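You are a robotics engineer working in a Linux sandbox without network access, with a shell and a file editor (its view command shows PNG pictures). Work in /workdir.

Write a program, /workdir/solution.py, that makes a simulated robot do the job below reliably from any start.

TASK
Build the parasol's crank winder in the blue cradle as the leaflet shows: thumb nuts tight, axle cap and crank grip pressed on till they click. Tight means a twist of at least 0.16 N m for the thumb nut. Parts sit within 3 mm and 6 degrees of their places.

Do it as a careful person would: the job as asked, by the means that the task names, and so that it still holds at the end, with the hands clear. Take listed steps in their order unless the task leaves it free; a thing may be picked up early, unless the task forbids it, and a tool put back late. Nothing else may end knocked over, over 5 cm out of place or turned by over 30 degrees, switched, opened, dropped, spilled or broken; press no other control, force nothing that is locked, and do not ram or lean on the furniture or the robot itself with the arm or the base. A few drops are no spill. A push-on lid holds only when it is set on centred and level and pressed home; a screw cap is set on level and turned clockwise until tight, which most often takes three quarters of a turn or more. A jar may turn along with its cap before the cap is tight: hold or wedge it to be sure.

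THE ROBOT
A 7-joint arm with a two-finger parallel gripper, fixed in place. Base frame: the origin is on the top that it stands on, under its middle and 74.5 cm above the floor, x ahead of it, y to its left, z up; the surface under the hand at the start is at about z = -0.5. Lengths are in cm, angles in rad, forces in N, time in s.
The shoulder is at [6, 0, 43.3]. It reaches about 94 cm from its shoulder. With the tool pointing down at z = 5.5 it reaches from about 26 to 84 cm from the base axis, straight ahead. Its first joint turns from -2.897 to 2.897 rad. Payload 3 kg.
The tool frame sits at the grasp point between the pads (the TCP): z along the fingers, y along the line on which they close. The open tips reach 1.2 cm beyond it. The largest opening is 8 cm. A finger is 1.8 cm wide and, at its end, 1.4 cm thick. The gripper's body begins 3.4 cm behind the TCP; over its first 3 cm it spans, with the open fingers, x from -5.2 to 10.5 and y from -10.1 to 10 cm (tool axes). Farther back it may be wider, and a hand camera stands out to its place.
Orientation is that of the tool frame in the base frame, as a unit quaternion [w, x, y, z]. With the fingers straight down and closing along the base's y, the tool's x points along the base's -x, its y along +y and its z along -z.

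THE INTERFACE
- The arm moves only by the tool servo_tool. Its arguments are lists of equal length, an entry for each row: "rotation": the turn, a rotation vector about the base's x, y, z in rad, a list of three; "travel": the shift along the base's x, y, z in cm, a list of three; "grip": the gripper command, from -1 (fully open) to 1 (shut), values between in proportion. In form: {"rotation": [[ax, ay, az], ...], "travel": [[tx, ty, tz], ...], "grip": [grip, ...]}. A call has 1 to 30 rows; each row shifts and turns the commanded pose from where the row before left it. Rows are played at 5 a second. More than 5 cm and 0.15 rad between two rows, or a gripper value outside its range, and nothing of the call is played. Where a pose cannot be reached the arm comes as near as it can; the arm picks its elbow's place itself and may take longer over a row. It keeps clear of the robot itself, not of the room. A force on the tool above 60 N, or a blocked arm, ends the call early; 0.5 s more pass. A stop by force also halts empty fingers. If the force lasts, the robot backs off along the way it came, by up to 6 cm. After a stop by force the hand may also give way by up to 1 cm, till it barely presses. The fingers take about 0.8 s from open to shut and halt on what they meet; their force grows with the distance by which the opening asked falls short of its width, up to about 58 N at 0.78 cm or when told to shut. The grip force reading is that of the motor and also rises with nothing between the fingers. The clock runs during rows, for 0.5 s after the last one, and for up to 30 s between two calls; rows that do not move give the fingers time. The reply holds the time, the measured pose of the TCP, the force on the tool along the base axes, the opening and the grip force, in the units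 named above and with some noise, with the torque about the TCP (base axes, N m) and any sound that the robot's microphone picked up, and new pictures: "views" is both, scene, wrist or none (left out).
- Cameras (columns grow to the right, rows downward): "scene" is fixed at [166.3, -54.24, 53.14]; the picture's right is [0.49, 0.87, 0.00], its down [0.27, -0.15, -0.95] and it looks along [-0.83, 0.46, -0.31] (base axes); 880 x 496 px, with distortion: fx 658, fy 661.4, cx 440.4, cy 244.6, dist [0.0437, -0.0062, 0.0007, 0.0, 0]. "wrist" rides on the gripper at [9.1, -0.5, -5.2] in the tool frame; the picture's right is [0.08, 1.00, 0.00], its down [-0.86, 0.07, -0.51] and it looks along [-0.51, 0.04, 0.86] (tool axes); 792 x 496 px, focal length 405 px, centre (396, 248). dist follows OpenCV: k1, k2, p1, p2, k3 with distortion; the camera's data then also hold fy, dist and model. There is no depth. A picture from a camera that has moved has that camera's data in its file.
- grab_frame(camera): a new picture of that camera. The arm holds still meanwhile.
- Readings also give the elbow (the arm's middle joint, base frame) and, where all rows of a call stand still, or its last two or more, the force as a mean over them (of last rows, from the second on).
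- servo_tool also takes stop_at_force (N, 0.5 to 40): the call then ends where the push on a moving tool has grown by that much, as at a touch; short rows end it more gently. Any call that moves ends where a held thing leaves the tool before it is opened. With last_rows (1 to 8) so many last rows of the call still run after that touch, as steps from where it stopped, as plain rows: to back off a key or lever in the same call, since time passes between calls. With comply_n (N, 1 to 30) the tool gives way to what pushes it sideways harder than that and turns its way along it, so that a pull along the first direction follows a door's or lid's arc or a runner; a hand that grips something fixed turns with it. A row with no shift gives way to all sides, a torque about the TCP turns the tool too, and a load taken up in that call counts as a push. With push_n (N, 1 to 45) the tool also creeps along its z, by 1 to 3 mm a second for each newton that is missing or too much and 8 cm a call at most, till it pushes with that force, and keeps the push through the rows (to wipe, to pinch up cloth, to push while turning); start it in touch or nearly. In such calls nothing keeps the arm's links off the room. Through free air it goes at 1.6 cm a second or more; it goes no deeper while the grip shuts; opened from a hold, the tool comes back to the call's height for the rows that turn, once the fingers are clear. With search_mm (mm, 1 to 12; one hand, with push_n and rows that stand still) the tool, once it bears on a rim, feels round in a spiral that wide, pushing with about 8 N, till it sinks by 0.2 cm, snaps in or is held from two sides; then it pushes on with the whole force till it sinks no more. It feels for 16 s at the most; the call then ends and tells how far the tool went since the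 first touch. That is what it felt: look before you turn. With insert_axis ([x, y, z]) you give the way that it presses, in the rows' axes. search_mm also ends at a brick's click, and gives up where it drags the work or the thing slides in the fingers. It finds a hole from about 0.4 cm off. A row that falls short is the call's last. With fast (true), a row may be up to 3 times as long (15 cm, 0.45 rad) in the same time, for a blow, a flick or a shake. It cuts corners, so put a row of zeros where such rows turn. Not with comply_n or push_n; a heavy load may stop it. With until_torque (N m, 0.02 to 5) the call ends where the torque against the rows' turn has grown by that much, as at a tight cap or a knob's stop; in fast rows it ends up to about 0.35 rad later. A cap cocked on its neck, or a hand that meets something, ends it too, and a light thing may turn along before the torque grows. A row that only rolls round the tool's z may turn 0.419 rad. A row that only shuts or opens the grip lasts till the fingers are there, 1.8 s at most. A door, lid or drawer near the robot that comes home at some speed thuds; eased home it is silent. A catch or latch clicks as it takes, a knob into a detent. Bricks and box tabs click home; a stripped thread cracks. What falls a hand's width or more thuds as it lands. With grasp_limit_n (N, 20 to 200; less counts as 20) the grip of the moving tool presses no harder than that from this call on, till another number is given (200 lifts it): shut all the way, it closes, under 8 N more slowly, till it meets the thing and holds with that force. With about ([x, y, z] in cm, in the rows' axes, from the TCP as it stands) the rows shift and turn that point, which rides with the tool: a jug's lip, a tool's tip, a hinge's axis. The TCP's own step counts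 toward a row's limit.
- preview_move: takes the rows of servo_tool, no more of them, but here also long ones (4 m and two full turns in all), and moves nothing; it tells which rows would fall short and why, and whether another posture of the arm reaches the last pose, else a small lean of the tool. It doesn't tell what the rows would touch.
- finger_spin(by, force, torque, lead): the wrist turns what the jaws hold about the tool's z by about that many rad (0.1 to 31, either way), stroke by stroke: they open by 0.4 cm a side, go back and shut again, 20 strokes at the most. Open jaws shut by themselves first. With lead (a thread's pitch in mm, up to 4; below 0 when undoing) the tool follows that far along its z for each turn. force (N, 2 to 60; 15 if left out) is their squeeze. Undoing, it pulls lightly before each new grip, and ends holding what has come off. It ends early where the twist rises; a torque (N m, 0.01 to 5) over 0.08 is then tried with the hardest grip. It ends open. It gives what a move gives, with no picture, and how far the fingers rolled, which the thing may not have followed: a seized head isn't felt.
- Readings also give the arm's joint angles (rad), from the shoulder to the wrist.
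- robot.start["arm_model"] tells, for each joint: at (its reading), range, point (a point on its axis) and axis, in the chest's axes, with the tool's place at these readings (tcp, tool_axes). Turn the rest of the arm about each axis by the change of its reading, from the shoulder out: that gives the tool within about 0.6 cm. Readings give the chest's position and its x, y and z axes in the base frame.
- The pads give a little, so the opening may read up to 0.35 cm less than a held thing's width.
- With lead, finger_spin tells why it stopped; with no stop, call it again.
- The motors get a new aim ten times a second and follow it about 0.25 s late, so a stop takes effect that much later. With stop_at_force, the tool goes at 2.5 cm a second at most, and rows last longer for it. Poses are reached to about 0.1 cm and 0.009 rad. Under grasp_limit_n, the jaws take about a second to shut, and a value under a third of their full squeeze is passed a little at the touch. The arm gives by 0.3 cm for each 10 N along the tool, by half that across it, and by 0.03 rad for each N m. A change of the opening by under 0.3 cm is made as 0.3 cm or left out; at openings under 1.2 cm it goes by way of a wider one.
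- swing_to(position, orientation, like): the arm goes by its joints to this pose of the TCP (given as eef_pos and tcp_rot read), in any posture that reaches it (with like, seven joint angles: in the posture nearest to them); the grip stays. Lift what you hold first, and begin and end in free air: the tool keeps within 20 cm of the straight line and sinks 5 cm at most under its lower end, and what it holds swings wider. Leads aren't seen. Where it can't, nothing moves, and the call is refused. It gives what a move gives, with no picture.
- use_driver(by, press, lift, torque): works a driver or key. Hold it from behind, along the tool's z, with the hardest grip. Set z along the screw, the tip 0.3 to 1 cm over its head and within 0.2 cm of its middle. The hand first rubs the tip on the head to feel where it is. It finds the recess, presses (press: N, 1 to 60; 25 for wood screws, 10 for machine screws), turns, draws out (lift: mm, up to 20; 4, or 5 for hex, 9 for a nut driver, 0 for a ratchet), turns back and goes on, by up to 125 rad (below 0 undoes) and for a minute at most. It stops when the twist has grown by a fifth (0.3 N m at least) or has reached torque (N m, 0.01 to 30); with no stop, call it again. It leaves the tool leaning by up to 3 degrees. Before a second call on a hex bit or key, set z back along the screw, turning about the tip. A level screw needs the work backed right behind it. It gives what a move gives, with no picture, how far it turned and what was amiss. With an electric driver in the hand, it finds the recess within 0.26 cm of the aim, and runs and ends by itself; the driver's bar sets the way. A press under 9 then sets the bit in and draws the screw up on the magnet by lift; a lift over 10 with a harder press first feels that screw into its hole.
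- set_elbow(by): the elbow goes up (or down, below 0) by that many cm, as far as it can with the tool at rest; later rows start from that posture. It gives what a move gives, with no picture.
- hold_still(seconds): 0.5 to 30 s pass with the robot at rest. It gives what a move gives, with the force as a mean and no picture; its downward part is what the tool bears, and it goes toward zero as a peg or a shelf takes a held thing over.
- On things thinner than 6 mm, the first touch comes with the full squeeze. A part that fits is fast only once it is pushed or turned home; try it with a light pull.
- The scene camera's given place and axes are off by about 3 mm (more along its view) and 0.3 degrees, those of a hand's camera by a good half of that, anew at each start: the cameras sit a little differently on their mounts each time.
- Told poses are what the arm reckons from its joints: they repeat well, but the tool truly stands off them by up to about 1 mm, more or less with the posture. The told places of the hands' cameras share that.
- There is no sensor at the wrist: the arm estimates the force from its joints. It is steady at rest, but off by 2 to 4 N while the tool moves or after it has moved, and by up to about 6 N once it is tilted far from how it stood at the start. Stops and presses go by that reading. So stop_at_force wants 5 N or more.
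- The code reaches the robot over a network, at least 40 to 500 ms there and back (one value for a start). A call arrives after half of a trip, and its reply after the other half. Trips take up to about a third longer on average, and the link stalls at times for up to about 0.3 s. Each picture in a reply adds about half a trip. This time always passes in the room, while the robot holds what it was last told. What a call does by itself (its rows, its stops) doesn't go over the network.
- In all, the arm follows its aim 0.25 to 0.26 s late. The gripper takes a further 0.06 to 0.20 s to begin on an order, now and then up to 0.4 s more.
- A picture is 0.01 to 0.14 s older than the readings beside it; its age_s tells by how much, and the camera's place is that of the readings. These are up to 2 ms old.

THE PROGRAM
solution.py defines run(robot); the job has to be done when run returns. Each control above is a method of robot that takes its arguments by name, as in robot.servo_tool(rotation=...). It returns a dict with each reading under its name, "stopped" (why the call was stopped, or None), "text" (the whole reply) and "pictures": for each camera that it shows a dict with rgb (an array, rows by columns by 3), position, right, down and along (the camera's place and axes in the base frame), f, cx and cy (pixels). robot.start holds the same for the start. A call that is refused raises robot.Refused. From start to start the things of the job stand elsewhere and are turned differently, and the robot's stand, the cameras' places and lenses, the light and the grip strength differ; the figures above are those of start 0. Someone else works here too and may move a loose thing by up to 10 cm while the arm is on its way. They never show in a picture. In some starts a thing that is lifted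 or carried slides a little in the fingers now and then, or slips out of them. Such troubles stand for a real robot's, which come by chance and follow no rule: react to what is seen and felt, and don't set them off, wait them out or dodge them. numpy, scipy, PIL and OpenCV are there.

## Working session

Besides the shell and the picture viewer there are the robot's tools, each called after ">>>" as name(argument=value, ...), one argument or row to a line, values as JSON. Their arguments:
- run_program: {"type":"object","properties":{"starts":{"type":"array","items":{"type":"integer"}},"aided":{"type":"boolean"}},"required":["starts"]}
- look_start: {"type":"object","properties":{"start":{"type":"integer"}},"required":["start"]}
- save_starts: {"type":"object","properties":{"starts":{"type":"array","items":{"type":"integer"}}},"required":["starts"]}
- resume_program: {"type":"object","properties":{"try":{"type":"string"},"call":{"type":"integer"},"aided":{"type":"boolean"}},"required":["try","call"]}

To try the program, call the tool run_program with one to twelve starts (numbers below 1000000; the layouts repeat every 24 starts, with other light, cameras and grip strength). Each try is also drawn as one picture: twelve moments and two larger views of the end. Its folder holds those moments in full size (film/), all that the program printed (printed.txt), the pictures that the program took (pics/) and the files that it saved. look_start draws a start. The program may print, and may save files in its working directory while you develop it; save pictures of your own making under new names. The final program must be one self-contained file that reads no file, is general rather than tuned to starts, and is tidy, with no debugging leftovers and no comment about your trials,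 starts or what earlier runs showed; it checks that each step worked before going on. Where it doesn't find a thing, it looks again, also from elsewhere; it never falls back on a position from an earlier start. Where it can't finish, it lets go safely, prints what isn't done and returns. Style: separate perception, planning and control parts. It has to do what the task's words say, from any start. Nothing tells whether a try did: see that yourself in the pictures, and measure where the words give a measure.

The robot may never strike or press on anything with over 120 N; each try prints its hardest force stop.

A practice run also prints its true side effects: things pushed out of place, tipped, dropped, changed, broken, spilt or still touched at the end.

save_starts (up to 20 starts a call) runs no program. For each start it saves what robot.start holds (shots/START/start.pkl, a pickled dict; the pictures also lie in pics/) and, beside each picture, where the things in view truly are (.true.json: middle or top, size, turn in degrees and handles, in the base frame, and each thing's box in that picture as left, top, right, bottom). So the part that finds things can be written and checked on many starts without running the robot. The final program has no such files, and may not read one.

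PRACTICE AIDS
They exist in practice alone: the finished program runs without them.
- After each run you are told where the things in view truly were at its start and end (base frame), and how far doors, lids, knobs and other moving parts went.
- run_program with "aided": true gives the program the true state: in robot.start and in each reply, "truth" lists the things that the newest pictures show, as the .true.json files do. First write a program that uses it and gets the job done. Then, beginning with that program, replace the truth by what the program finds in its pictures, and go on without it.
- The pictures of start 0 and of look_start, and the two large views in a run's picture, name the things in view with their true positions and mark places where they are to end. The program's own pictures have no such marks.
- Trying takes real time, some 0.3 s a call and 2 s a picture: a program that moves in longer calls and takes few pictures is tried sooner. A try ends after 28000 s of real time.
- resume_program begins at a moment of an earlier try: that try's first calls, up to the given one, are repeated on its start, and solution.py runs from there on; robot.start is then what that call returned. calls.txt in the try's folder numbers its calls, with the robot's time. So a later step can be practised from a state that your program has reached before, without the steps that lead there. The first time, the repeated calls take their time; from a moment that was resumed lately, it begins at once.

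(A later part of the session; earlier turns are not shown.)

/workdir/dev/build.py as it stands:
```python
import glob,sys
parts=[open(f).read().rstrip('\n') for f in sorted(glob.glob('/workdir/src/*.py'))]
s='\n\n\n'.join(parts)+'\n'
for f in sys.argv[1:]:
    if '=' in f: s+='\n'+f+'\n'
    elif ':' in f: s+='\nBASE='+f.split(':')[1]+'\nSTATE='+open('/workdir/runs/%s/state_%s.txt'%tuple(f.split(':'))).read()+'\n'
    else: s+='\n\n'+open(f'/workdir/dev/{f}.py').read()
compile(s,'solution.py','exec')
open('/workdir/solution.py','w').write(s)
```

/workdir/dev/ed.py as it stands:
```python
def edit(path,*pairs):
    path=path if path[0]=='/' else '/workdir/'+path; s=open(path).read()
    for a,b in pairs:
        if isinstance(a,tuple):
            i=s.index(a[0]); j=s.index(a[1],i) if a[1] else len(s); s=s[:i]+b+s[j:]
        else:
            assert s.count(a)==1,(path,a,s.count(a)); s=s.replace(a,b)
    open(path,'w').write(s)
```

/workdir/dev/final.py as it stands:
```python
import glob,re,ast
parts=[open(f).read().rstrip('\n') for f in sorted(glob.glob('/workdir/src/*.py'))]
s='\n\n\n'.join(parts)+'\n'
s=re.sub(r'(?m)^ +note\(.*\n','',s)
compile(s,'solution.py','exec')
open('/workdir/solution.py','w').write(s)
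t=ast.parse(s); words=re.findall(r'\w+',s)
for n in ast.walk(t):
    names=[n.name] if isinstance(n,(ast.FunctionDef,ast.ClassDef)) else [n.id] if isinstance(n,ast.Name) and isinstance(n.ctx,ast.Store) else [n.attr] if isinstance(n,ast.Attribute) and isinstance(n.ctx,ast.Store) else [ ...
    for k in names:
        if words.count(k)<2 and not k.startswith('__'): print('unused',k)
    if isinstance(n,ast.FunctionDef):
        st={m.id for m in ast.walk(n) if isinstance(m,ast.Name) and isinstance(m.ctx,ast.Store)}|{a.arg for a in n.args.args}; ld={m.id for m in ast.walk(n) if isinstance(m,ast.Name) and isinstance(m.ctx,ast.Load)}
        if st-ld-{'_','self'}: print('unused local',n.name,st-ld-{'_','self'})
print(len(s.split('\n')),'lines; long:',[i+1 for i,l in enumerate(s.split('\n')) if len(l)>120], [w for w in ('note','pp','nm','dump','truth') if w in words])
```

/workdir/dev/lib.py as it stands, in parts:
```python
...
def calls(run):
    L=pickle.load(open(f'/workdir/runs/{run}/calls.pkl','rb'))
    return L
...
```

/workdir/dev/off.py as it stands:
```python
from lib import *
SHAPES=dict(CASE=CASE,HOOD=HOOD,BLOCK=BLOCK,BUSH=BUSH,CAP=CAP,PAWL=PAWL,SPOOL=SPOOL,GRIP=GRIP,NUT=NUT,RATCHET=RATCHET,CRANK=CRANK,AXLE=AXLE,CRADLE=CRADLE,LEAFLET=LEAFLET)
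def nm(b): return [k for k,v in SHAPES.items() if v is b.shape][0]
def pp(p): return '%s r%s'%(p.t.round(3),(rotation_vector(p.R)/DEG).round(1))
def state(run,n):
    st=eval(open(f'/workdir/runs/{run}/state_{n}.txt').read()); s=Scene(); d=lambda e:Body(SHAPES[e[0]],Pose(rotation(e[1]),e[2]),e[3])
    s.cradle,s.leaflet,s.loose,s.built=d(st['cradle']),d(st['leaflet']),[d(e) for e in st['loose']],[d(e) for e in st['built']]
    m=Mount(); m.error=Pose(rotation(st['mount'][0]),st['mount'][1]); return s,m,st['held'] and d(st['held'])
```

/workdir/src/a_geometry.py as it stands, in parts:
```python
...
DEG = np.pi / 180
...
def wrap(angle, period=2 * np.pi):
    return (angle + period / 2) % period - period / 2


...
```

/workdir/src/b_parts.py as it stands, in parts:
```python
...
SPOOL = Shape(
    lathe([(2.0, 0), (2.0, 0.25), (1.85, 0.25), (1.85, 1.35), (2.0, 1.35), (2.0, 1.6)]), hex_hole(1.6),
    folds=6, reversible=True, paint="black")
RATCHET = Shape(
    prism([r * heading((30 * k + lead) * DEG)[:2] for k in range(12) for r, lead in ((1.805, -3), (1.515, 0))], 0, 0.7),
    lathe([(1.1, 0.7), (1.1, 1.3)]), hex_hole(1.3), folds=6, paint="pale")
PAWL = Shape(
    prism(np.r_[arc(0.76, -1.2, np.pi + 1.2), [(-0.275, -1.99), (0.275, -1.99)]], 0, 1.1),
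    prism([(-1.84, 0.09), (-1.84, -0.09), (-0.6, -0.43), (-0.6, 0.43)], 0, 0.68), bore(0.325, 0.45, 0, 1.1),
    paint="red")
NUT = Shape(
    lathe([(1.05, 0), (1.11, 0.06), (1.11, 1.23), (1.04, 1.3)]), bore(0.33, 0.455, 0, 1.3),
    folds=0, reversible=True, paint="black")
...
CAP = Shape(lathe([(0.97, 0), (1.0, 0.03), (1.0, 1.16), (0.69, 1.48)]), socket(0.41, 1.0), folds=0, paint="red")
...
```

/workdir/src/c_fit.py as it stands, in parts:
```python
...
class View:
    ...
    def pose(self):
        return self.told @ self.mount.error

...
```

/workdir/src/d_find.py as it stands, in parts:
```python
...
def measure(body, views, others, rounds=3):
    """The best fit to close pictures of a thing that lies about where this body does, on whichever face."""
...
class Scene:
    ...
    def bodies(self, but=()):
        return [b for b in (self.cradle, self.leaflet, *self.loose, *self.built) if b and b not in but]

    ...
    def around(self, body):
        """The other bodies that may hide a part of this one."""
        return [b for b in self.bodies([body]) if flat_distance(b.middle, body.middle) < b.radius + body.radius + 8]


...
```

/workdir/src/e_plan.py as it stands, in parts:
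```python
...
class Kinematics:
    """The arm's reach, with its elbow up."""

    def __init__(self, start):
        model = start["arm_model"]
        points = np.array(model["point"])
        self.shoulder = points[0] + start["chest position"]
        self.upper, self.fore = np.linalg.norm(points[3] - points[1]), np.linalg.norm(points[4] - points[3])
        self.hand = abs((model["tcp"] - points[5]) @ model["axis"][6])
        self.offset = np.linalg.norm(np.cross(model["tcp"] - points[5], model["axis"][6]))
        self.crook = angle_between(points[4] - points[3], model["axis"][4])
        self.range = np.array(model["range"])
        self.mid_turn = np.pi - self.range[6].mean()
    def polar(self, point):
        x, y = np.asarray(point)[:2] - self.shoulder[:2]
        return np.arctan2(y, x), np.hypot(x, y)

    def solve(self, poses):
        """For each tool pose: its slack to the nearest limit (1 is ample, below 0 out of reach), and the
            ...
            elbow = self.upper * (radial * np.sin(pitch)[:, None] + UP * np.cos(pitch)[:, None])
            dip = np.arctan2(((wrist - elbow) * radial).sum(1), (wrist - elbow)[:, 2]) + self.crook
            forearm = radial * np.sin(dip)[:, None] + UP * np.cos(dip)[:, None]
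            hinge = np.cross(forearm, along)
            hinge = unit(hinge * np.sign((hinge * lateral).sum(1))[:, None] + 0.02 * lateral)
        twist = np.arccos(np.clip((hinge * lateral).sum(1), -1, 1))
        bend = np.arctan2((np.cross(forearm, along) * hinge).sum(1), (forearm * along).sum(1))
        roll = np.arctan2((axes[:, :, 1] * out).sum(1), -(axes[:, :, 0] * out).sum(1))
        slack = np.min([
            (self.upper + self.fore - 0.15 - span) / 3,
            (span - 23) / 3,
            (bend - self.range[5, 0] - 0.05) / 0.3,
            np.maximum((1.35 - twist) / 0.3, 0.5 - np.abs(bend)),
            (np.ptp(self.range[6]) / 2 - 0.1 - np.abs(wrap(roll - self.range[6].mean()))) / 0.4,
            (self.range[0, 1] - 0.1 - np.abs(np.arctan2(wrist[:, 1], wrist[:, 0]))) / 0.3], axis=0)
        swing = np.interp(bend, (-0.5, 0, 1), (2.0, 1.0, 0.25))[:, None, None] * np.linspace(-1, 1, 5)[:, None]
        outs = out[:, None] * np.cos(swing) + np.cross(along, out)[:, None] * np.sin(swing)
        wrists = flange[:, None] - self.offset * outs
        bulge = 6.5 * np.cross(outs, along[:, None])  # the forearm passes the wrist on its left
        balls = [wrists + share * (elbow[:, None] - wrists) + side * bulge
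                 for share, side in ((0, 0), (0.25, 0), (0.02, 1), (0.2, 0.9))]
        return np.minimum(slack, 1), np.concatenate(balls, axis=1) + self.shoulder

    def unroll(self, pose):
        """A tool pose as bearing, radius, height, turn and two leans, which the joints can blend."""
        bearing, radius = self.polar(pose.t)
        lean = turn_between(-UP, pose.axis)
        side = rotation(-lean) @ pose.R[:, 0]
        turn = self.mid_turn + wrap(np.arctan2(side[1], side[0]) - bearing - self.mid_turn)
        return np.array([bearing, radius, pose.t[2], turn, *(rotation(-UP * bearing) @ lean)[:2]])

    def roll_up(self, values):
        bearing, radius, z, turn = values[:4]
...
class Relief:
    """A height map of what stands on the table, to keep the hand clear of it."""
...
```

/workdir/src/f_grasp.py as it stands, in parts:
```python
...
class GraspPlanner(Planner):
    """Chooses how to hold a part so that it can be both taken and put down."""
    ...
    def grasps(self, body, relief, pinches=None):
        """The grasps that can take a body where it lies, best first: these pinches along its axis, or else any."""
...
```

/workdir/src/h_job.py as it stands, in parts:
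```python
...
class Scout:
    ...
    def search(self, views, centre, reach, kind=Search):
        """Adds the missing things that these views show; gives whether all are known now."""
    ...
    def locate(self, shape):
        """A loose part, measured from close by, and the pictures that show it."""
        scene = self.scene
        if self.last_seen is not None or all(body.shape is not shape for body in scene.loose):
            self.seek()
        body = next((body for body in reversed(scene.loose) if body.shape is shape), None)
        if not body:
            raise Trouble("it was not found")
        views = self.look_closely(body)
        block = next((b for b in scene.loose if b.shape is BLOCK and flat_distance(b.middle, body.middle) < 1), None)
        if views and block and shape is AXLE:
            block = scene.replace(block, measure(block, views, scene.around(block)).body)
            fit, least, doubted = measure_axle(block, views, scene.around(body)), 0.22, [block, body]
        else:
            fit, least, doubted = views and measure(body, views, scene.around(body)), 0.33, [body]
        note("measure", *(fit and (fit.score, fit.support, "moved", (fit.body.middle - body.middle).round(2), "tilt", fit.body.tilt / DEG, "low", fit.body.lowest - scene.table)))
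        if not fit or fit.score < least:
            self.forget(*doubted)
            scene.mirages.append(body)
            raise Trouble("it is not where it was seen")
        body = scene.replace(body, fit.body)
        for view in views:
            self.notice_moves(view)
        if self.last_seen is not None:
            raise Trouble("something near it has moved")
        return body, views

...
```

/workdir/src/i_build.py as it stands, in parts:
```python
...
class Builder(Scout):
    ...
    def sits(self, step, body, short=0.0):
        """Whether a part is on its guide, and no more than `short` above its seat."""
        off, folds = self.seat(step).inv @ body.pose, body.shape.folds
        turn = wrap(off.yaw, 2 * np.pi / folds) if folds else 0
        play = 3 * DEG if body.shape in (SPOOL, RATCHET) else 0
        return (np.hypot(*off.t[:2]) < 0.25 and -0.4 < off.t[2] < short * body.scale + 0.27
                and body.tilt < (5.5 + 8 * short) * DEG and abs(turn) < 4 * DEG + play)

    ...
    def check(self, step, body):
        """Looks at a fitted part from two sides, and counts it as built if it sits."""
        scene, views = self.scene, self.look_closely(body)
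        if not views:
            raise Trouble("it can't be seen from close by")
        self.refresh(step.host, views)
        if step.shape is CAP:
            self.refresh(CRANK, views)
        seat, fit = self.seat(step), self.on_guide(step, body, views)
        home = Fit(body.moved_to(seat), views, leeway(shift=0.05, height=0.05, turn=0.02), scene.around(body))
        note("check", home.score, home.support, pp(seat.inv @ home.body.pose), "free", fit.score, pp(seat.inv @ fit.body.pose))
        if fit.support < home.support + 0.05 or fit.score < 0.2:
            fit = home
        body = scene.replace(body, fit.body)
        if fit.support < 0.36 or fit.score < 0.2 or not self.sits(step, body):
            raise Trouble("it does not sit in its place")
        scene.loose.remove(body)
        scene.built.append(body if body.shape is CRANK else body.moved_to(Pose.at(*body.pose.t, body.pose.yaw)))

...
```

```bash
cd /workdir/dev && cat > v35.py <<'EOF'
from off import *
for run,n,sh in (('046_start246',582,CAP),('046_start248',None,PAWL),('044_start133',498,CAP),('043_start5',None,NUT),('044_start18',627,CAP)):
    import glob
    n=n or min(int(f.split('_')[-1][:-4]) for f in glob.glob(f'/workdir/runs/{run}/state_*'))
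    s,m,_=state(run,n); C=calls(run); P=GraspPlanner(C[0][2]); del C; K=P.kinematics
    b=min([b for b in s.loose if b.shape is sh],key=lambda b:K.polar(b.middle)[1]); rel=Relief(s.table,s.bodies([b])); G=P.grasps(b,rel)
    print(run,b.middle,len(G)); seen=set()
    for g in G:
        T=b.pose@g.hold; sl,B=K.solve([T]); B=B[0]-[6,0,0]; d=np.hypot(B[:,0],B[:,1]).reshape(4,5); u=K.unroll(T)
        key=(round(u[3]/DEG/5),round(u[4]/DEG))
        if key in seen: continue
        seen.add(key)
        if len(seen)<4 or d.min()>top+0.2: print('  cost %.2f slack %.2f turn %.0f lean %s'%(g.cost,sl[0],u[3]/DEG,(u[4:]/DEG).round()),d.min(0).round(1),B[10:15,2].round())
        top=d.min() if len(seen)==1 else max(top,d.min())
EOF
python3 v35.py
```

```text
046_start246 [21.168  9.6    0.013] 71
  cost 0.78 slack 1.00 turn 332 lean [10. 19.] [22.9 17.3 14.7 16.6 18.4] [21. 23. 25. 25. 23.]
  cost 0.85 slack 1.00 turn 333 lean [10. 19.] [23.2 17.8 15.1 17.  18.4] [21. 23. 24. 25. 24.]
  cost 0.90 slack 1.00 turn 318 lean [14. 16.] [22.4 16.1 14.5 16.4 20.6] [20. 23. 24. 24. 23.]
  cost 1.80 slack 0.66 turn 347 lean [ 5. 20.] [25.  20.2 16.4 15.6 17.3] [22. 23. 25. 25. 25.]
  cost 1.83 slack 1.00 turn 182 lean [-1. 42.] [23.9 24.4 25.5 25.9 27.1] [24. 24. 23. 21. 19.]
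  cost 1.83 slack 1.00 turn 152 lean [20. 37.] [24.4 24.5 25.6 27.3 28.9] [24. 23. 22. 20. 18.]
  cost 2.07 slack 1.00 turn 182 lean [-2. 49.] [26.7 27.3 28.  28.2 28.7] [23. 23. 22. 20. 18.]
  cost 2.07 slack 1.00 turn 167 lean [11. 48.] [27.  27.8 28.  28.5 29.3] [23. 23. 21. 20. 18.]
  cost 2.13 slack 1.00 turn 153 lean [22. 44.] [27.2 27.3 28.  28.8 29.9] [23. 22. 21. 20. 18.]
046_start248 [22.357  4.231  0.373] 32
  cost 1.11 slack 1.00 turn 328 lean [11. 18.] [22.4 16.7 14.4 16.2 18.6] [22. 24. 25. 25. 24.]
  cost 1.67 slack 1.00 turn 148 lean [18. 30.] [21.3 22.  23.9 26.4 28.5] [25. 24. 22. 20. 18.]
  cost 1.69 slack 0.71 turn 133 lean [26. 24.] [19.9 21.6 24.  26.6 28.6] [25. 24. 22. 20. 18.]
  cost 1.81 slack 1.00 turn 132 lean [31. 28.] [21.7 22.8 24.6 26.8 28.6] [24. 23. 22. 20. 18.]
  cost 1.86 slack 1.00 turn 133 lean [31. 28.] [22.  23.1 24.8 27.  28.7] [24. 23. 22. 20. 18.]
  cost 1.88 slack 1.00 turn 148 lean [22. 36.] [23.5 23.8 25.  26.9 28.6] [25. 24. 22. 20. 18.]
  cost 2.33 slack 1.00 turn 206 lean [-21.  44.] [24.8 24.4 24.7 25.8 25.9] [24. 24. 23. 22. 20.]
044_start133 [19.483 10.848  0.796] 45
  cost 1.06 slack 1.00 turn 336 lean [ 8. 19.] [23.6 18.3 14.8 16.  17.1] [22. 24. 25. 25. 25.]
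  cost 1.29 slack 1.00 turn 336 lean [ 9. 19.] [23.1 17.6 14.3 16.2 17.2] [22. 24. 25. 25. 24.]
  cost 1.77 slack 1.00 turn 321 lean [13. 16.] [21.9 15.6 13.7 15.5 19.4] [21. 24. 25. 25. 24.]
  cost 1.81 slack 1.00 turn 141 lean [26. 33.] [22.7 23.4 24.9 26.9 28.6] [25. 24. 22. 20. 18.]
  cost 1.88 slack 1.00 turn 156 lean [17. 38.] [24.1 24.5 25.3 26.8 28.3] [25. 24. 23. 21. 19.]
  cost 2.05 slack 1.00 turn 141 lean [31. 38.] [25.1 25.6 26.6 27.9 29.2] [24. 23. 22. 20. 18.]
  cost 2.12 slack 1.00 turn 142 lean [30. 39.] [25.5 26.  26.9 28.1 29.3] [24. 23. 22. 20. 18.]
  cost 2.12 slack 1.00 turn 156 lean [20. 45.] [26.8 27.  27.5 28.2 29.2] [24. 23. 22. 20. 18.]
043_start5 [26.219  1.079  0.216] 304
  cost 0.87 slack 1.00 turn 178 lean [ 1. 21.] [28.8 25.  20.8 18.1 18.2] [21. 23. 24. 25. 25.]
  cost 0.87 slack 1.00 turn 164 lean [ 6. 20.] [23.1 18.9 17.5 19.4 20.5] [23. 24. 25. 25. 24.]
  cost 0.96 slack 0.83 turn 118 lean [19. 10.] [24.5 17.  14.5 16.7 22.1] [19. 22. 24. 25. 23.]
  cost 1.09 slack 1.00 turn 164 lean [ 8. 27.] [21.5 22.3 23.9 26.7 29.1] [25. 24. 23. 21. 19.]
  cost 1.52 slack 1.00 turn 164 lean [10. 34.] [23.6 24.8 25.4 27.  28.8] [25. 24. 23. 21. 19.]
  cost 2.24 slack 1.00 turn 223 lean [-33.  36.] [26.7 26.  25.8 26.1 26.9] [24. 23. 22. 21. 20.]
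  cost 2.30 slack 1.00 turn 222 lean [-33.  36.] [27.  26.3 26.1 26.5 27.2] [24. 23. 22. 21. 20.]
  cost 2.31 slack 1.00 turn 149 lean [22. 36.] [26.3 26.6 27.4 28.6 30. ] [25. 24. 23. 21. 19.]
  cost 2.70 slack 1.00 turn 208 lean [-23.  43.] [27.5 27.4 27.7 28.4 28.7] [24. 23. 23. 21. 20.]
044_start18 [26.615  8.553  0.501] 472
  cost 0.60 slack 1.00 turn 328 lean [ 7. 12.] [23.8 17.4 17.2 19.3 24.5] [22. 24. 25. 24. 23.]
  cost 0.60 slack 1.00 turn 343 lean [ 4. 13.] [22.8 17.4 18.1 19.9 24.8] [23. 24. 25. 24. 22.]
  cost 0.60 slack 1.00 turn 208 lean [-7. 12.] [18.2 16.9 18.9 23.4 28.7] [25. 24. 23. 21. 20.]
  cost 0.76 slack 1.00 turn 193 lean [-5. 20.] [26.  22.4 19.8 20.  21.5] [24. 25. 25. 25. 24.]
  cost 0.84 slack 1.00 turn 163 lean [ 6. 20.] [21.4 22.9 25.8 28.7 31.2] [25. 24. 22. 20. 19.]
  cost 0.85 slack 0.93 turn 149 lean [11. 18.] [22.4 25.2 28.1 30.6 32.6] [24. 23. 21. 20. 19.]
  cost 0.98 slack 1.00 turn 148 lean [15. 24.] [23.2 24.  26.1 28.3 30.6] [25. 24. 23. 21. 19.]
  cost 1.26 slack 1.00 turn 193 lean [-8. 34.] [25.4 25.1 26.1 26.8 27.4] [25. 25. 24. 23. 21.]
  cost 1.26 slack 1.00 turn 148 lean [18. 30.] [25.8 26.1 27.2 28.8 30.6] [25. 24. 23. 21. 19.]
  cost 1.59 slack 1.00 turn 193 lean [-9. 41.] [27.5 27.7 28.6 29.  29.3] [25. 24. 23. 22. 20.]
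  cost 1.59 slack 1.00 turn 148 lean [22. 36.] [27.9 28.1 28.8 29.9 31.2] [25. 24. 23. 21. 19.]
  cost 1.59 slack 1.00 turn 163 lean [12. 40.] [28.1 28.8 29.1 29.8 30.9] [25. 24. 23. 21. 20.]
  cost 1.98 slack 1.00 turn 193 lean [-11.  48.] [29.9 30.2 30.9 31.1 31.2] [24. 23. 22. 21. 20.]
  cost 2.05 slack 1.00 turn 149 lean [25. 42.] [30.2 30.4 30.9 31.6 32.5] [23. 23. 22. 21. 19.]
  cost 2.05 slack 1.00 turn 163 lean [14. 47.] [30.8 30.9 31.1 31.5 32.2] [24. 23. 22. 21. 19.]
```

```bash
cd /workdir/dev && cat > e_tmp.py <<'EOF'
from ed import edit
edit('src/e_plan.py',
(("        slack = np.min([\n","    def unroll("),
'''        swing = np.interp(bend, (-0.5, 0, 1), (2.0, 1.0, 0.25))[:, None, None] * np.linspace(-1, 1, 5)[:, None]
        outs = out[:, None] * np.cos(swing) + np.cross(along, out)[:, None] * np.sin(swing)
        wrists = flange[:, None] - self.offset * outs
        bulge = 6.5 * np.cross(outs, along[:, None])  # the forearm passes the wrist on its left
        balls = np.concatenate([wrists + share * (elbow[:, None] - wrists) + side * bulge
                                for share, side in ((0, 0), (0.25, 0), (0.02, 1), (0.2, 0.9))], axis=1)
        slack = np.min([
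            (self.upper + self.fore - 0.15 - span) / 3,
            (span - 23) / 3,
            (np.linalg.norm(balls[..., :2], axis=2).min(1) - self.KEEP_OFF_BODY) / 2,
            (bend - self.range[5, 0] - 0.05) / 0.3,
            np.maximum((1.35 - twist) / 0.3, 0.5 - np.abs(bend)),
            (np.ptp(self.range[6]) / 2 - 0.1 - np.abs(wrap(roll - self.range[6].mean()))) / 0.4,
            (self.range[0, 1] - 0.1 - np.abs(np.arctan2(wrist[:, 1], wrist[:, 0]))) / 0.3], axis=0)
        return np.minimum(slack, 1), balls + self.shoulder

'''),
('''    """The arm's reach, with its elbow up."""
''','''    """The arm's reach, with its elbow up."""

    KEEP_OFF_BODY = 16.0  # from the middle of the forearm to the axis of the robot's trunk
'''))
EOF
python3 e_tmp.py && (timeout 500 python3 plan_all.py 0 1 2 27 4 5 6 7 8 9 10 11 > /tmp/pb_1.txt & timeout 500 python3 plan_all.py 12 13 14 15 112 17 18 19 20 21 22 23 > /tmp/pb_2.txt; wait); cat /tmp/pb_1.txt /tmp/pb_2.txt | grep -v "^{" | cut -c1-250; grep -E "lowered|cradle|host CASE|twirl" ../runs/046_start247/log.txt | cut -c1-110 | head -40
```

```text
0 1.00 r53 [ -2. -21.] 22s case(28,28) nut(35,35) crank(0,0) grip(7,7) grip!(28,55)
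1 1.07 r44 [ -7. -22.] 21s case(35,35) bush(14,14) hood(0,0) grip(14,14) grip!(28,56)
2 1.01 r48 [ -6. -21.] 12s pawl(0,0) hood(14,14) grip!(35,50)
27 1.00 r46 [ -0. -20.] 12s spool(14,14) hood(21,21) grip!(28,55)
4 1.07 r47 [  1. -22.] 18s ratchet(21,21) crank(14,14) grip(14,14) grip!(28,55)
5 1.08 r46 [ -0. -19.] 18s case(14,14) nut(21,21) grip(7,7) grip!(28,55)
6 1.01 r50 [ -2. -21.] 16s hood(21,21) crank(7,7) cap(42,42) grip!(28,55)
7 1.07 r43 [ -1. -19.] 26s bush(7,7) ratchet(14,14) hood(14,14) nut(14,14) bush(7,7) grip!(49,34)
8 1.00 r52 [  8. -21.] 26s bush(21,21) pawl(35,35) bush(14,14) crank(14,14) cap(35,35) grip!(35,48)
9 0.97 r52 [ -3. -21.] 18s bush(35,35) hood(21,21) grip(0,0) grip!(28,56)
10 0.99 r56 [ -9. -21.] 17s case(28,28) pawl(0,0) GRIP high grip(7,7) grip!(28,55)
11 0.93 r52 [ -3. -21.] 21s bush(14,14) spool(14,14) pawl(7,7) grip(7,7) grip!(28,56)
12 1.08 r48 [ -2. -18.] 23s case(21,21) pawl(0,0) hood(14,14) crank(14,14) grip(7,7) grip!(28,55)
13 1.07 r44 [  3. -20.] 8s cap(42,42) grip!(35,50)
14 1.06 r52 [ -7. -22.] 20s spool(14,14) hood(7,7) crank(28,28) grip(0,0) grip!(28,56)
15 1.00 r37 [ -4. -20.] 25s bush(14,14) pawl(21,21) nut(21,21) cap(7,7) grip(7,7) grip!(28,55)
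112 0.93 r51 [ -0. -21.] 15s hood(14,14) grip(21,21) grip!(28,55)
17 0.95 r43 [ -4. -16.] 20s pawl(0,0) hood(7,7) nut(14,14) bush(21,21) crank(28,28) grip!(28,56)
18 1.07 r48 [ -0. -17.] 17s bush(14,14) cap(21,21) grip!(42,41)
19 0.94 r44 [ -6. -19.] 28s case(0,0) spool(0,0) hood(0,0) bush(14,14) grip(14,14) grip!(28,55)
20 1.07 r48 [ -0. -21.] 23s hood(35,35) nut(14,14) crank(0,0) grip(7,7) grip!(28,55)
21 1.03 r46 [  4. -22.] 12s pawl(7,7) crank(21,21) grip!(28,55)
22 0.97 r52 [  2. -20.] 15s case(21,21) bush(14,14) nut(14,14) grip!(28,56)
23 1.00 r44 [  1. -17.] 14s case(14,14) grip(0,0) grip!(28,56)
[24 p21] cradle 1.00 [30.203 35.653 -0.103] 1.06 [-0.19  0.05 -0.34] r[ 0.   0.3 -0.2]
[40 p25] lowered [-0.03 -0.04  0.03] drop 0.00 False
[68 p34]   host CASE 0.43 1683 [0.07 0.12 0.1 ] r[ 0.   0.  -0.1]
[74 p34] lowered [0.03 0.05 0.74] drop 0.00 False
[95 p36]   host CASE 0.51 3233 [-0.04 -0.02 -0.05] r[0. 0. 0.]
[104 p40]   host CASE 0.51 1182 [-0.04 -0.03  0.01] r[0. 0. 0.]
[110 p40] lowered [0.02 0.06 0.11] drop 0.00 False
[114 p42]   host CASE 0.57 2179 [-0.04  0.01  0.02] r[ 0.  -0.  -0.1]
[123 p46]   host CASE 0.57 1187 [-0.02 -0.02 -0.01] r[ 0.  0. -0.]
[129 p46] lowered [0.01 0.02 2.48] drop 2.60 False
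[133 p48]   host CASE 0.56 2056 [0.11 0.06 0.02] r[ 0.   0.  -0.1]
[154 p55]   host CASE 0.62 1040 [0.05 0.04 0.02] r[ 0.   0.  -0.1]
[160 p55] lowered [-0.   -0.02  0.18] drop 0.30 False
[165 p57]   host CASE 0.52 2194 [-0.01 -0.04  0.06] r[-0.   0.   0.1]
[176 p61]   host CASE 0.53 831 [ 0.04  0.07 -0.02] r[ 0.  0. -0.]
[180 p61] lowered [ 0.   -0.02  0.88] drop 0.00 False
[187 p63]   host CASE 0.47 2209 [-0.09 -0.01 -0.13] r[0.  0.  0.1]
[210 p70]   host CASE 0.40 225 [-0.04 -0.03  0.  ] r[-0.   0.   0.1]
[214 p70] lowered [-0.01 -0.03  0.74] drop 0.80 False
[218 p72]   host CASE 0.25 393 [-0.03  0.02 -0.02] r[0.  0.  0.2]
[232 p76]   host CASE 0.36 246 [-0.09 -0.01 -0.01] r[-0.  -0.  -0.1]
[238 p76] lowered [0.08 0.   0.89] drop 0.00 False
[252 p76] twirled 0.89 12
[275 p78]   host CASE 0.62 339 [ 0.05 -0.07  0.08] r[ 0.   0.  -0.5]
[297 p85]   host CASE 0.60 188 [ 0.07  0.03 -0.01] r[-0.  0.  0.]
[300 p85] lowered [-0.04  0.02  0.83] drop 0.00 False
[313 p85] twirled 0.83 12
[336 p87]   host CASE 0.54 389 [0.1  0.03 0.01] r[ 0.   0.  -0.1]
[366 p94] lowered [0.   0.   0.58] drop 0.00 False
[402 p100] lowered [ 0.04 -0.04  0.08] drop 0.00 False
[423 p106] lowered [0.08 0.1  0.25] drop 0.00 False
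[455 p112] lowered [0.1  0.01 0.22] drop 0.00 False
```

```bash
cd /workdir && python3 - <<'EOF'
import glob,re,collections,numpy as np
D=collections.defaultdict(list); M=collections.defaultdict(list)
for f in sorted(glob.glob('runs/0[34]*/log.txt')):
    if f<'runs/031': continue
    for l in open(f):
        m=re.search(r'===== (.*?) STATE',l)
        if m: step=m.group(1)
        m=re.search(r'\] check (\S+) (\S+) .* free (\S+)',l)
        if m: D[step].append((float(m.group(2)),float(m.group(1)),f.split('/')[1]))
        m=re.search(r'\] measure (\S+) (\S+) ',l)
        if m: M[step].append((float(m.group(1)),f.split('/')[1]))
for k,v in D.items():
    v.sort(); M[k].sort(); print(k,len(v),'check med %.2f'%np.median([a[0] for a in v]),[(a,b) for a,b,c in v[:3]],v[0][2],'| measure',[a for a,b in M[k][:5]])
EOF
```

```text
case 34 check med 0.64 [(0.58, 0.58), (0.58, 0.58), (0.58, 0.58)] 031_start1 | measure [0.24, 0.56, 0.57, 0.58, 0.59]
lower bush 33 check med 0.61 [(0.48, 0.48), (0.49, 0.49), (0.49, 0.49)] 043_start5 | measure [0.0, 0.01, 0.05, 0.05, 0.12]
axle 33 check med 0.55 [(0.42, 0.35), (0.43, 0.37), (0.46, 0.39)] 032_start9 | measure [0.16, 0.22, 0.28, 0.29, 0.3]
spool 33 check med 0.63 [(0.48, 0.48), (0.53, 0.53), (0.53, 0.53)] 032_start9 | measure [0.48, 0.52, 0.58, 0.58, 0.59]
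ratchet wheel 33 check med 0.59 [(0.44, 0.38), (0.46, 0.39), (0.47, 0.4)] 032_start9 | measure [0.31, 0.41, 0.43, 0.44, 0.47]
pawl 33 check med 0.53 [(0.4, 0.4), (0.4, 0.4), (0.42, 0.42)] 046_start247 | measure [0.34, 0.53, 0.56, 0.56, 0.56]
hood 32 check med 0.65 [(0.47, 0.47), (0.47, 0.47), (0.49, 0.49)] 032_start8 | measure [0.21, 0.44, 0.5, 0.52, 0.52]
first thumb nut 31 check med 0.63 [(0.53, 0.53), (0.55, 0.55), (0.56, 0.56)] 036_start7 | measure [0.25, 0.49, 0.5, 0.56, 0.57]
second thumb nut 30 check med 0.64 [(0.54, 0.54), (0.56, 0.56), (0.56, 0.56)] 046_start246 | measure [0.11, 0.25, 0.33, 0.5, 0.51]
upper bush 30 check med 0.62 [(0.51, 0.51), (0.53, 0.53), (0.53, 0.53)] 046_start246 | measure [0.52, 0.54, 0.56, 0.56, 0.58]
crank arm 31 check med 0.53 [(0.43, 0.36), (0.43, 0.37), (0.43, 0.37)] 046_start247 | measure [0.39, 0.4, 0.4, 0.41, 0.43]
axle cap 30 check med 0.62 [(0.48, 0.48), (0.51, 0.51), (0.52, 0.52)] 046_start241 | measure [0.52, 0.52, 0.54, 0.56, 0.56]
crank grip 30 check med 0.51 [(0.39, 0.39), (0.42, 0.42), (0.44, 0.44)] 035_start9 | measure [0.47, 0.5, 0.53, 0.53, 0.56]
```

```bash
cd /workdir/dev && cat > e_tmp.py <<'EOF'
from ed import edit
edit('src/i_build.py',("if fit.support < 0.36 or fit.score < 0.2 or not self.sits(step, body):","if fit.score < 0.28 or not self.sits(step, body):"))
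edit('src/h_job.py',("""            fit, least, doubted = views and measure(body, views, scene.around(body)), 0.33, [body]
""","""            fit, doubted = views and measure(body, views, scene.around(body)), [body]
            least = 0.27 if shape.paint == "pale" else 0.33
"""))
EOF
python3 e_tmp.py; grep -E "lowered|cradle|host|=====" ../runs/046_start241/log.txt | sed 's/STATE.*//; s/ r\[.*//; s/drop.*//' | tr -s ' ' | cut -c1-100 | tr '\n' ';' | sed 's/;\[[0-9]* p[0-9]*\] =====/\n/g; s/0\././g'
```

```text
[0 p1] ===== survey [];[24 p21] cradle 1.00 [47.72 13.756 -.099] 1.07 [-.01 -.16 .01]
 case 
 case ;[51 p28] host CRADLE .69 375 [.08 .04 .02];[55 p28] lowered [-.01 -.05 -.04] ;[61 p30] host CRADLE .71 1542 [-.05 -.01 -.07]
 lower bush 
 lower bush ;[80 p37] host CASE .48 1544 [-.03 -.09 .01];[84 p37] lowered [.03 .06 .69] ;[104 p39] host CASE .50 3523 [-.06 .03 .05]
 axle ;[114 p43] host CASE .61 1398 [.02 .05 .01];[120 p43] lowered [ .05 -.01 .1 ] ;[124 p45] host CASE .62 2345 [ . -.05 -.03]
 spool ;[133 p49] host CASE .61 1027 [-.01 -.06 -.02];[135 p50] host CASE .65 1024 [-.02 -. -.01];[141 p50] lowered [-.04 .04 1.57] ;[147 p52] host CASE .52 2218 [-.01 .01 .11]
 ratchet wheel 
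 ratchet wheel 
 ratchet wheel ;[201 p88] host CASE .65 1062 [ .05 -.01 -.04];[207 p88] lowered [-.04 -.01 .26] ;[214 p90] host CASE .58 2361 [-.02 .03 -.02]
 pawl ;[225 p94] host CASE .60 958 [ .04 .07 -.01];[231 p94] lowered [ .05 -.01 -.02] ;[235 p96] host CASE .52 2292 [-.05 -.03 -.05]
 hood 
 hood ;[259 p103] host CASE .55 261 [.04 .01 . ];[266 p103] lowered [ .01 -.04 .59] ;[270 p105] host CASE .48 458 [-.04 -.03 -.01]
 first thumb nut ;[277 p109] host CASE .62 336 [-. -. .01];[283 p109] lowered [-.04 -. .82] ;[314 p111] host CASE .59 482 [-.1 .01 .1 ]
 second thumb nut ;[326 p115] host CASE .43 274 [.04 .02 .01];[332 p115] lowered [.04 . .97] ;[367 p117] host CASE .62 326 [ .1 .01 -.01]
 upper bush ;[375 p121] host HOOD .61 528 [-.18 -.01 .07];[379 p121] lowered [. .02 .54] ;[395 p123] host HOOD .36 1076 [ .02 .05 -.08]
 crank arm 
 crank arm ;[421 p133] host HOOD .39 380 [-.05 .01 .07];[427 p133] lowered [-.05 -. -.05] ;[431 p135] host HOOD .48 740 [ .27 -.09 -.02]
 crank arm ;[440 p139] host HOOD .71 364 [.04 .05 .07];[446 p139] lowered [ .08 -.02 -.11] ;[450 p141] host HOOD .49 740 [ . -.04 -.06]
 axle cap ;[463 p145] host HOOD .41 512 [-.02 .04 .03];[469 p145] lowered [-. .07 .13] ;[488 p147] host HOOD .53 937 [-.13 .02 .01];[488 p147] host CRANK .56 533 [-.11 -.2 -.05]
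 crank grip 
 crank grip ;[511 p154] host CRANK .48 417 [-.02 .05 -.04];[516 p154] lowered [.02 .02 .14] ;[531 p156] host CRANK .57 258 [ .03 -.02 .08]
 crank's turn 
 withdrawal ;
```

```bash
cd /workdir/dev && cat > e_tmp.py <<'EOF'
from ed import edit
edit('src/i_build.py',
("""        play = 3 * DEG if body.shape in (SPOOL, RATCHET) else 0
        return (np.hypot(*off.t[:2]) < 0.25 and -0.4""","""        play = 3 * DEG if body.shape in (SPOOL, RATCHET) else 0
        threaded = off.t[2] < step.entry - 0.45  # so low that it can only be round its guide
        return (np.hypot(*off.t[:2]) < (0.45 if threaded else 0.25) and -0.4"""),
("if fit.score < 0.28 or not self.sits(step, body):","if fit.score < 0.28 or not self.sits(step, body, step.short * (1 if self.arm.clicked else 0.15)):"))
EOF
python3 e_tmp.py; cd ..; python3 dev/final.py; python3 dev/build.py TRIES=10 dbg rec
```

```text
unused local ignored {'shape'}
2170 lines; long: [] []
```

>>> run_program(
  starts=[270,272,277,281,279,267],
  aided=true,
)

```text
start 270: the program ran to its end; ended at 1200 s after 667 calls; force stops 0; side effects: none; picture: runs/047_start270/film.png
truly, at the start (base frame, cm): green winder case middle [15.7, 33.4, 2.4], turned 26.0 degrees; brass bush middle [40.3, 10.5, -0.2], turned -112.0 degrees; hex axle middle [66.2, 33.5, 3.7], turned 58.0 degrees; cord spool middle [38.4, 34.0, -0.1], turned 167.0 degrees; ratchet wheel middle [37.4, 0.8, -0.2], turned -125.0 degrees; red pawl middle [59.4, 12.8, -0.3], turned 165.0 degrees; green hood middle [84.3, 19.3, 1.6], turned -179.0 degrees; brass bush middle [71.5, 13.3, -0.2], turned -167.0 degrees; crank arm middle [52.8, 16.3, 0.5], turned -4.0 degrees; thumb nut middle [32.2, 23.2, -0.2], turned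 129.0 degrees; thumb nut middle [66.3, 25.5, -0.2], turned 28.0 degrees; red axle cap middle [21.2, 9.6, -0.1], turned -7.0 degrees; crank grip middle [52.2, 34.7, 0.2], turned -27.0 degrees; wooden axle block middle [66.2, 33.5, 0.4], turned 2.0 degrees; leaflet middle [50.2, 55.7, 13.0], turned 3.0 degrees
truly, at the end (base frame, cm): green winder case middle [49.7, 25.3, 3.2], turned 2.0 degrees; green hood middle [49.7, 25.3, 3.8], turned 1.0 degrees; brass bush middle [49.1, 25.3, 6.2], turned -161.0 degrees; crank arm middle [51.7, 25.3, 8.2], turned 1.0 degrees; thumb nut middle [55.3, 25.4, 6.0], turned 111.0 degrees; thumb nut middle [44.1, 25.1, 6.0], turned 10.0 degrees; red axle cap middle [49.1, 25.3, 8.7], turned 117.0 degrees; crank grip middle [54.5, 25.4, 9.5], turned -67.0 degrees; wooden axle block middle [66.2, 33.5, 0.4], turned 2.0 degrees; leaflet middle [50.2, 55.7, 13.0], turned 3.0 degrees
[412 p107] ===== withdrawal STATE 665
real 1257 cpu 98 pics 107 mem 527

start 272: the program ran to its end; ended at 1193 s after 765 calls; force stops 0; side effects: none; picture: runs/047_start272/film.png
truly, at the start (base frame, cm): green winder case middle [69.0, 29.8, 3.0], turned 134.0 degrees; brass bush middle [58.0, 57.6, 0.4], turned 64.0 degrees; hex axle middle [43.0, 10.6, 4.2], turned 3.0 degrees; cord spool middle [40.6, 37.0, 0.5], turned -60.0 degrees; ratchet wheel middle [57.8, 46.5, 0.4], turned -36.0 degrees; red pawl middle [22.5, 4.2, 0.3], turned -126.0 degrees; green hood middle [48.3, -4.1, 2.2], turned -35.0 degrees; brass bush middle [74.6, 41.2, 0.4], turned 26.0 degrees; crank arm middle [57.8, 14.0, 1.1], turned -62.0 degrees; thumb nut middle [32.5, 18.7, 0.4], turned -125.0 degrees; thumb nut middle [40.8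, 18.7, 0.4], turned -103.0 degrees; red axle cap middle [76.8, 44.7, 0.5], turned 138.0 degrees; crank grip middle [68.6, 51.2, 0.8], turned 150.0 degrees; wooden axle block middle [43.0, 10.6, 1.0], turned -139.0 degrees; leaflet middle [77.6, 10.7, 13.1], turned -134.0 degrees
truly, at the end (base frame, cm): green winder case middle [50.4, 26.6, 3.8], turned -135.0 degrees; brass bush middle [50.7, 27.1, 6.7], turned 23.0 degrees; green hood middle [50.2, 26.6, 4.4], turned -135.0 degrees; crank arm middle [48.9, 25.3, 8.8], turned -135.0 degrees; thumb nut middle [46.4, 22.7, 6.6], turned -67.0 degrees; thumb nut middle [54.3, 30.6, 6.6], turned 6.0 degrees; red axle cap middle [50.6, 27.0, 9.3], turned -180.0 degrees; crank grip middle [46.8, 23.3, 10.0], turned -68.0 degrees; wooden axle block middle [43.0, 10.6, 1.0], turned -139.0 degrees; leaflet middle [77.6, 10.7, 13.1], turned -134.0 degrees
[470 p119] ===== withdrawal STATE 761
real 1294 cpu 121 pics 119 mem 526

start 277: the program ran to its end; ended at 1138 s after 672 calls; force stops 0; side effects: none; picture: runs/047_start277/film.png
truly, at the start (base frame, cm): green winder case middle [77.2, 22.0, 3.3], turned 103.0 degrees; brass bush middle [42.4, 36.8, 0.6], turned 34.0 degrees; hex axle middle [58.3, 31.6, 4.7], turned -154.0 degrees; cord spool middle [11.3, 37.6, 0.7], turned -26.0 degrees; ratchet wheel middle [35.6, 8.2, 0.5], turned -167.0 degrees; red pawl middle [44.0, 3.2, 0.4], turned 4.0 degrees; green hood middle [22.6, 28.7, 2.5], turned 104.0 degrees; brass bush middle [54.6, 15.2, 0.6], turned -48.0 degrees; crank arm middle [47.8, 14.1, 0.8], turned 57.0 degrees; thumb nut middle [30.3, 17.1, 0.5], turned 179.0 degrees; thumb nut middle [45.2, 32.3, 0.5],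 turned 8.0 degrees; red axle cap middle [19.4, 10.8, 0.6], turned 46.0 degrees; crank grip middle [71.4, 42.2, 1.0], turned 138.0 degrees; wooden axle block middle [58.3, 31.6, 1.2], turned 47.0 degrees; leaflet middle [37.6, 51.4, 13.7], turned 7.0 degrees
truly, at the end (base frame, cm): green winder case middle [43.7, 22.1, 4.2], turned 7.0 degrees; brass bush middle [43.1, 21.9, 7.4], turned 51.0 degrees; hex axle middle [43.1, 22.0, 5.7], turned -174.0 degrees; green hood middle [43.7, 22.0, 4.8], turned 7.0 degrees; crank arm middle [47.2, 14.1, 0.8], turned 50.0 degrees; thumb nut middle [37.7, 21.4, 7.2], turned -27.0 degrees; thumb nut middle [49.6, 22.8, 7.2], turned 155.0 degrees; red axle cap middle [19.4, 10.8, 0.6], turned 46.0 degrees; crank grip middle [71.4, 42.2, 1.0], turned 138.0 degrees; wooden axle block middle [58.3, 31.5, 1.2], turned 47.0 degrees; leaflet middle [37.6, 51.4, 13.7], turned 7.0 degrees
[376 p135] ===== withdrawal STATE 669
real 1166 cpu 189 pics 135 mem 681

start 281: the program ran to its end; ended at 1343 s after 726 calls; force stops 0; side effects: none; picture: runs/047_start281/film.png
truly, at the start (base frame, cm): green winder case middle [53.1, 61.6, 3.0], turned 174.0 degrees; brass bush middle [25.5, 3.5, 0.6], turned 47.0 degrees; hex axle middle [33.5, 19.9, 4.2], turned 108.0 degrees; cord spool middle [23.0, 33.8, 0.7], turned 134.0 degrees; ratchet wheel middle [42.2, 35.2, 0.5], turned -12.0 degrees; red pawl middle [41.6, 40.0, 0.4], turned 84.0 degrees; green hood middle [43.9, -6.6, 2.2], turned 65.0 degrees; brass bush middle [13.5, 32.5, 0.6], turned -37.0 degrees; crank arm middle [20.2, 15.0, 1.2], turned -31.0 degrees; thumb nut middle [41.8, 45.5, 0.5], turned -142.0 degrees; thumb nut middle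 [38.0, 29.7, 0.5], turned -53.0 degrees; red axle cap middle [24.2, 40.3, 0.6], turned 108.0 degrees; crank grip middle [21.0, 52.1, 1.0], turned -145.0 degrees; leaflet middle [56.2, 23.9, 13.8], turned -105.0 degrees; wooden axle block middle [33.5, 19.9, 1.1], turned -80.0 degrees
truly, at the end (base frame, cm): green winder case middle [31.4, 34.6, 3.8], turned -105.0 degrees; brass bush middle [31.6, 35.1, 6.5], turned -62.0 degrees; green hood middle [31.5, 34.5, 4.3], turned -105.0 degrees; crank arm middle [30.9, 32.9, 8.5], turned -106.0 degrees; thumb nut middle [30.1, 29.4, 6.4], turned -49.0 degrees; thumb nut middle [32.8, 39.7, 6.4], turned 122.0 degrees; red axle cap middle [31.6, 35.1, 8.9], turned 89.0 degrees; crank grip middle [30.2, 30.3, 9.7], turned -20.0 degrees; wooden axle block middle [33.5, 19.9, 1.1], turned -80.0 degrees; leaflet middle [56.2, 23.9, 13.8], turned -105.0 degrees
[448 p114] ===== withdrawal STATE 722
real 1391 cpu 105 pics 114 mem 529

start 279: the program ran to its end; ended at 1138 s after 748 calls; force stops 0; side effects: cw cap is still touched; picture: runs/047_start279/film.png
truly, at the start (base frame, cm): green winder case middle [2.3, 34.3, 2.8], turned -152.0 degrees; brass bush middle [47.1, 8.5, 0.3], turned 3.0 degrees; hex axle middle [53.8, 20.7, 4.1], turned -72.0 degrees; cord spool middle [40.6, 0.4, 0.4], turned -151.0 degrees; ratchet wheel middle [58.4, 14.2, 0.2], turned -13.0 degrees; red pawl middle [28.8, -1.1, 0.1], turned 158.0 degrees; green hood middle [59.8, 35.1, 2.0], turned 10.0 degrees; brass bush middle [27.7, 9.9, 0.3], turned 26.0 degrees; crank arm middle [65.7, 9.7, 1.0], turned -15.0 degrees; thumb nut middle [72.1, 45.2, 0.2], turned -92.0 degrees; thumb nut middle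 [54.6, 9.8, 0.2], turned 105.0 degrees; red axle cap middle [23.1, 29.6, 0.3], turned 127.0 degrees; crank grip middle [43.3, 32.3, 0.7], turned 108.0 degrees; wooden axle block middle [53.8, 20.7, 0.9], turned 5.0 degrees; leaflet middle [36.6, 47.0, 12.6], turned 12.0 degrees
truly, at the end (base frame, cm): green winder case middle [38.0, 18.3, 3.6], turned 7.0 degrees; hex axle middle [37.4, 18.1, 5.1], turned -53.0 degrees; green hood middle [38.0, 18.2, 4.3], turned 7.0 degrees; brass bush middle [37.4, 18.1, 6.6], turned 74.0 degrees; crank arm middle [39.8, 18.4, 8.6], turned 7.0 degrees; thumb nut middle [43.6, 19.0, 6.4], turned -144.0 degrees; thumb nut middle [32.5, 17.6, 6.4], turned 175.0 degrees; red axle cap middle [25.4, 34.4, 29.0], turned 76.0 degrees; crank grip middle [43.3, 32.3, 0.7], turned 108.0 degrees; leaflet middle [36.6, 47.0, 12.6], turned 12.0 degrees; wooden axle block middle [53.8, 20.7, 0.9], turned 5.0 degrees
withdrawal: no clear route was found
real 1176 cpu 142 pics 100 mem 537

start 267: the program ran to its end; ended at 1100 s after 653 calls; force stops 0; side effects: none; picture: runs/047_start267/film.png
truly, at the start (base frame, cm): green winder case middle [41.9, -18.8, 2.8], turned 141.0 degrees; brass bush middle [51.3, 42.5, 0.2], turned 44.0 degrees; hex axle middle [44.7, 0.4, 4.0], turned 67.0 degrees; cord spool middle [23.9, 13.4, 0.3], turned 167.0 degrees; ratchet wheel middle [62.2, 44.8, 0.2], turned -62.0 degrees; red pawl middle [37.4, 34.9, 0.1], turned 14.0 degrees; green hood middle [74.0, 43.7, 2.0], turned -174.0 degrees; brass bush middle [56.4, 17.3, 0.2], turned 122.0 degrees; crank arm middle [32.8, 30.7, 0.9], turned 36.0 degrees; thumb nut middle [40.6, 45.7, 0.2], turned -96.0 degrees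; thumb nut middle [27.7, 22.3, 0.2], turned -150.0 degrees; red axle cap middle [65.2, 34.0, 0.3], turned -76.0 degrees; crank grip middle [49.5, 35.8, 0.6], turned -161.0 degrees; wooden axle block middle [44.7, 0.4, 0.8], turned -139.0 degrees; leaflet middle [71.1, 2.9, 13.8], turned -126.0 degrees
truly, at the end (base frame, cm): green winder case middle [47.1, 20.5, 3.6], turned -126.0 degrees; green hood middle [47.0, 20.6, 4.2], turned -126.0 degrees; brass bush middle [47.3, 21.1, 6.5], turned 4.0 degrees; crank arm middle [45.8, 19.1, 8.5], turned -128.0 degrees; thumb nut middle [50.4, 25.1, 6.4], turned -179.0 degrees; thumb nut middle [43.7, 16.0, 6.4], turned 59.0 degrees; red axle cap middle [47.3, 21.0, 9.1], turned 156.0 degrees; crank grip middle [44.1, 16.8, 9.8], turned -60.0 degrees; wooden axle block middle [44.7, 0.4, 0.8], turned -139.0 degrees; leaflet middle [71.1, 2.9, 13.8], turned -126.0 degrees
[404 p105] ===== withdrawal STATE 651
real 1027 cpu 99 pics 105 mem 522
```

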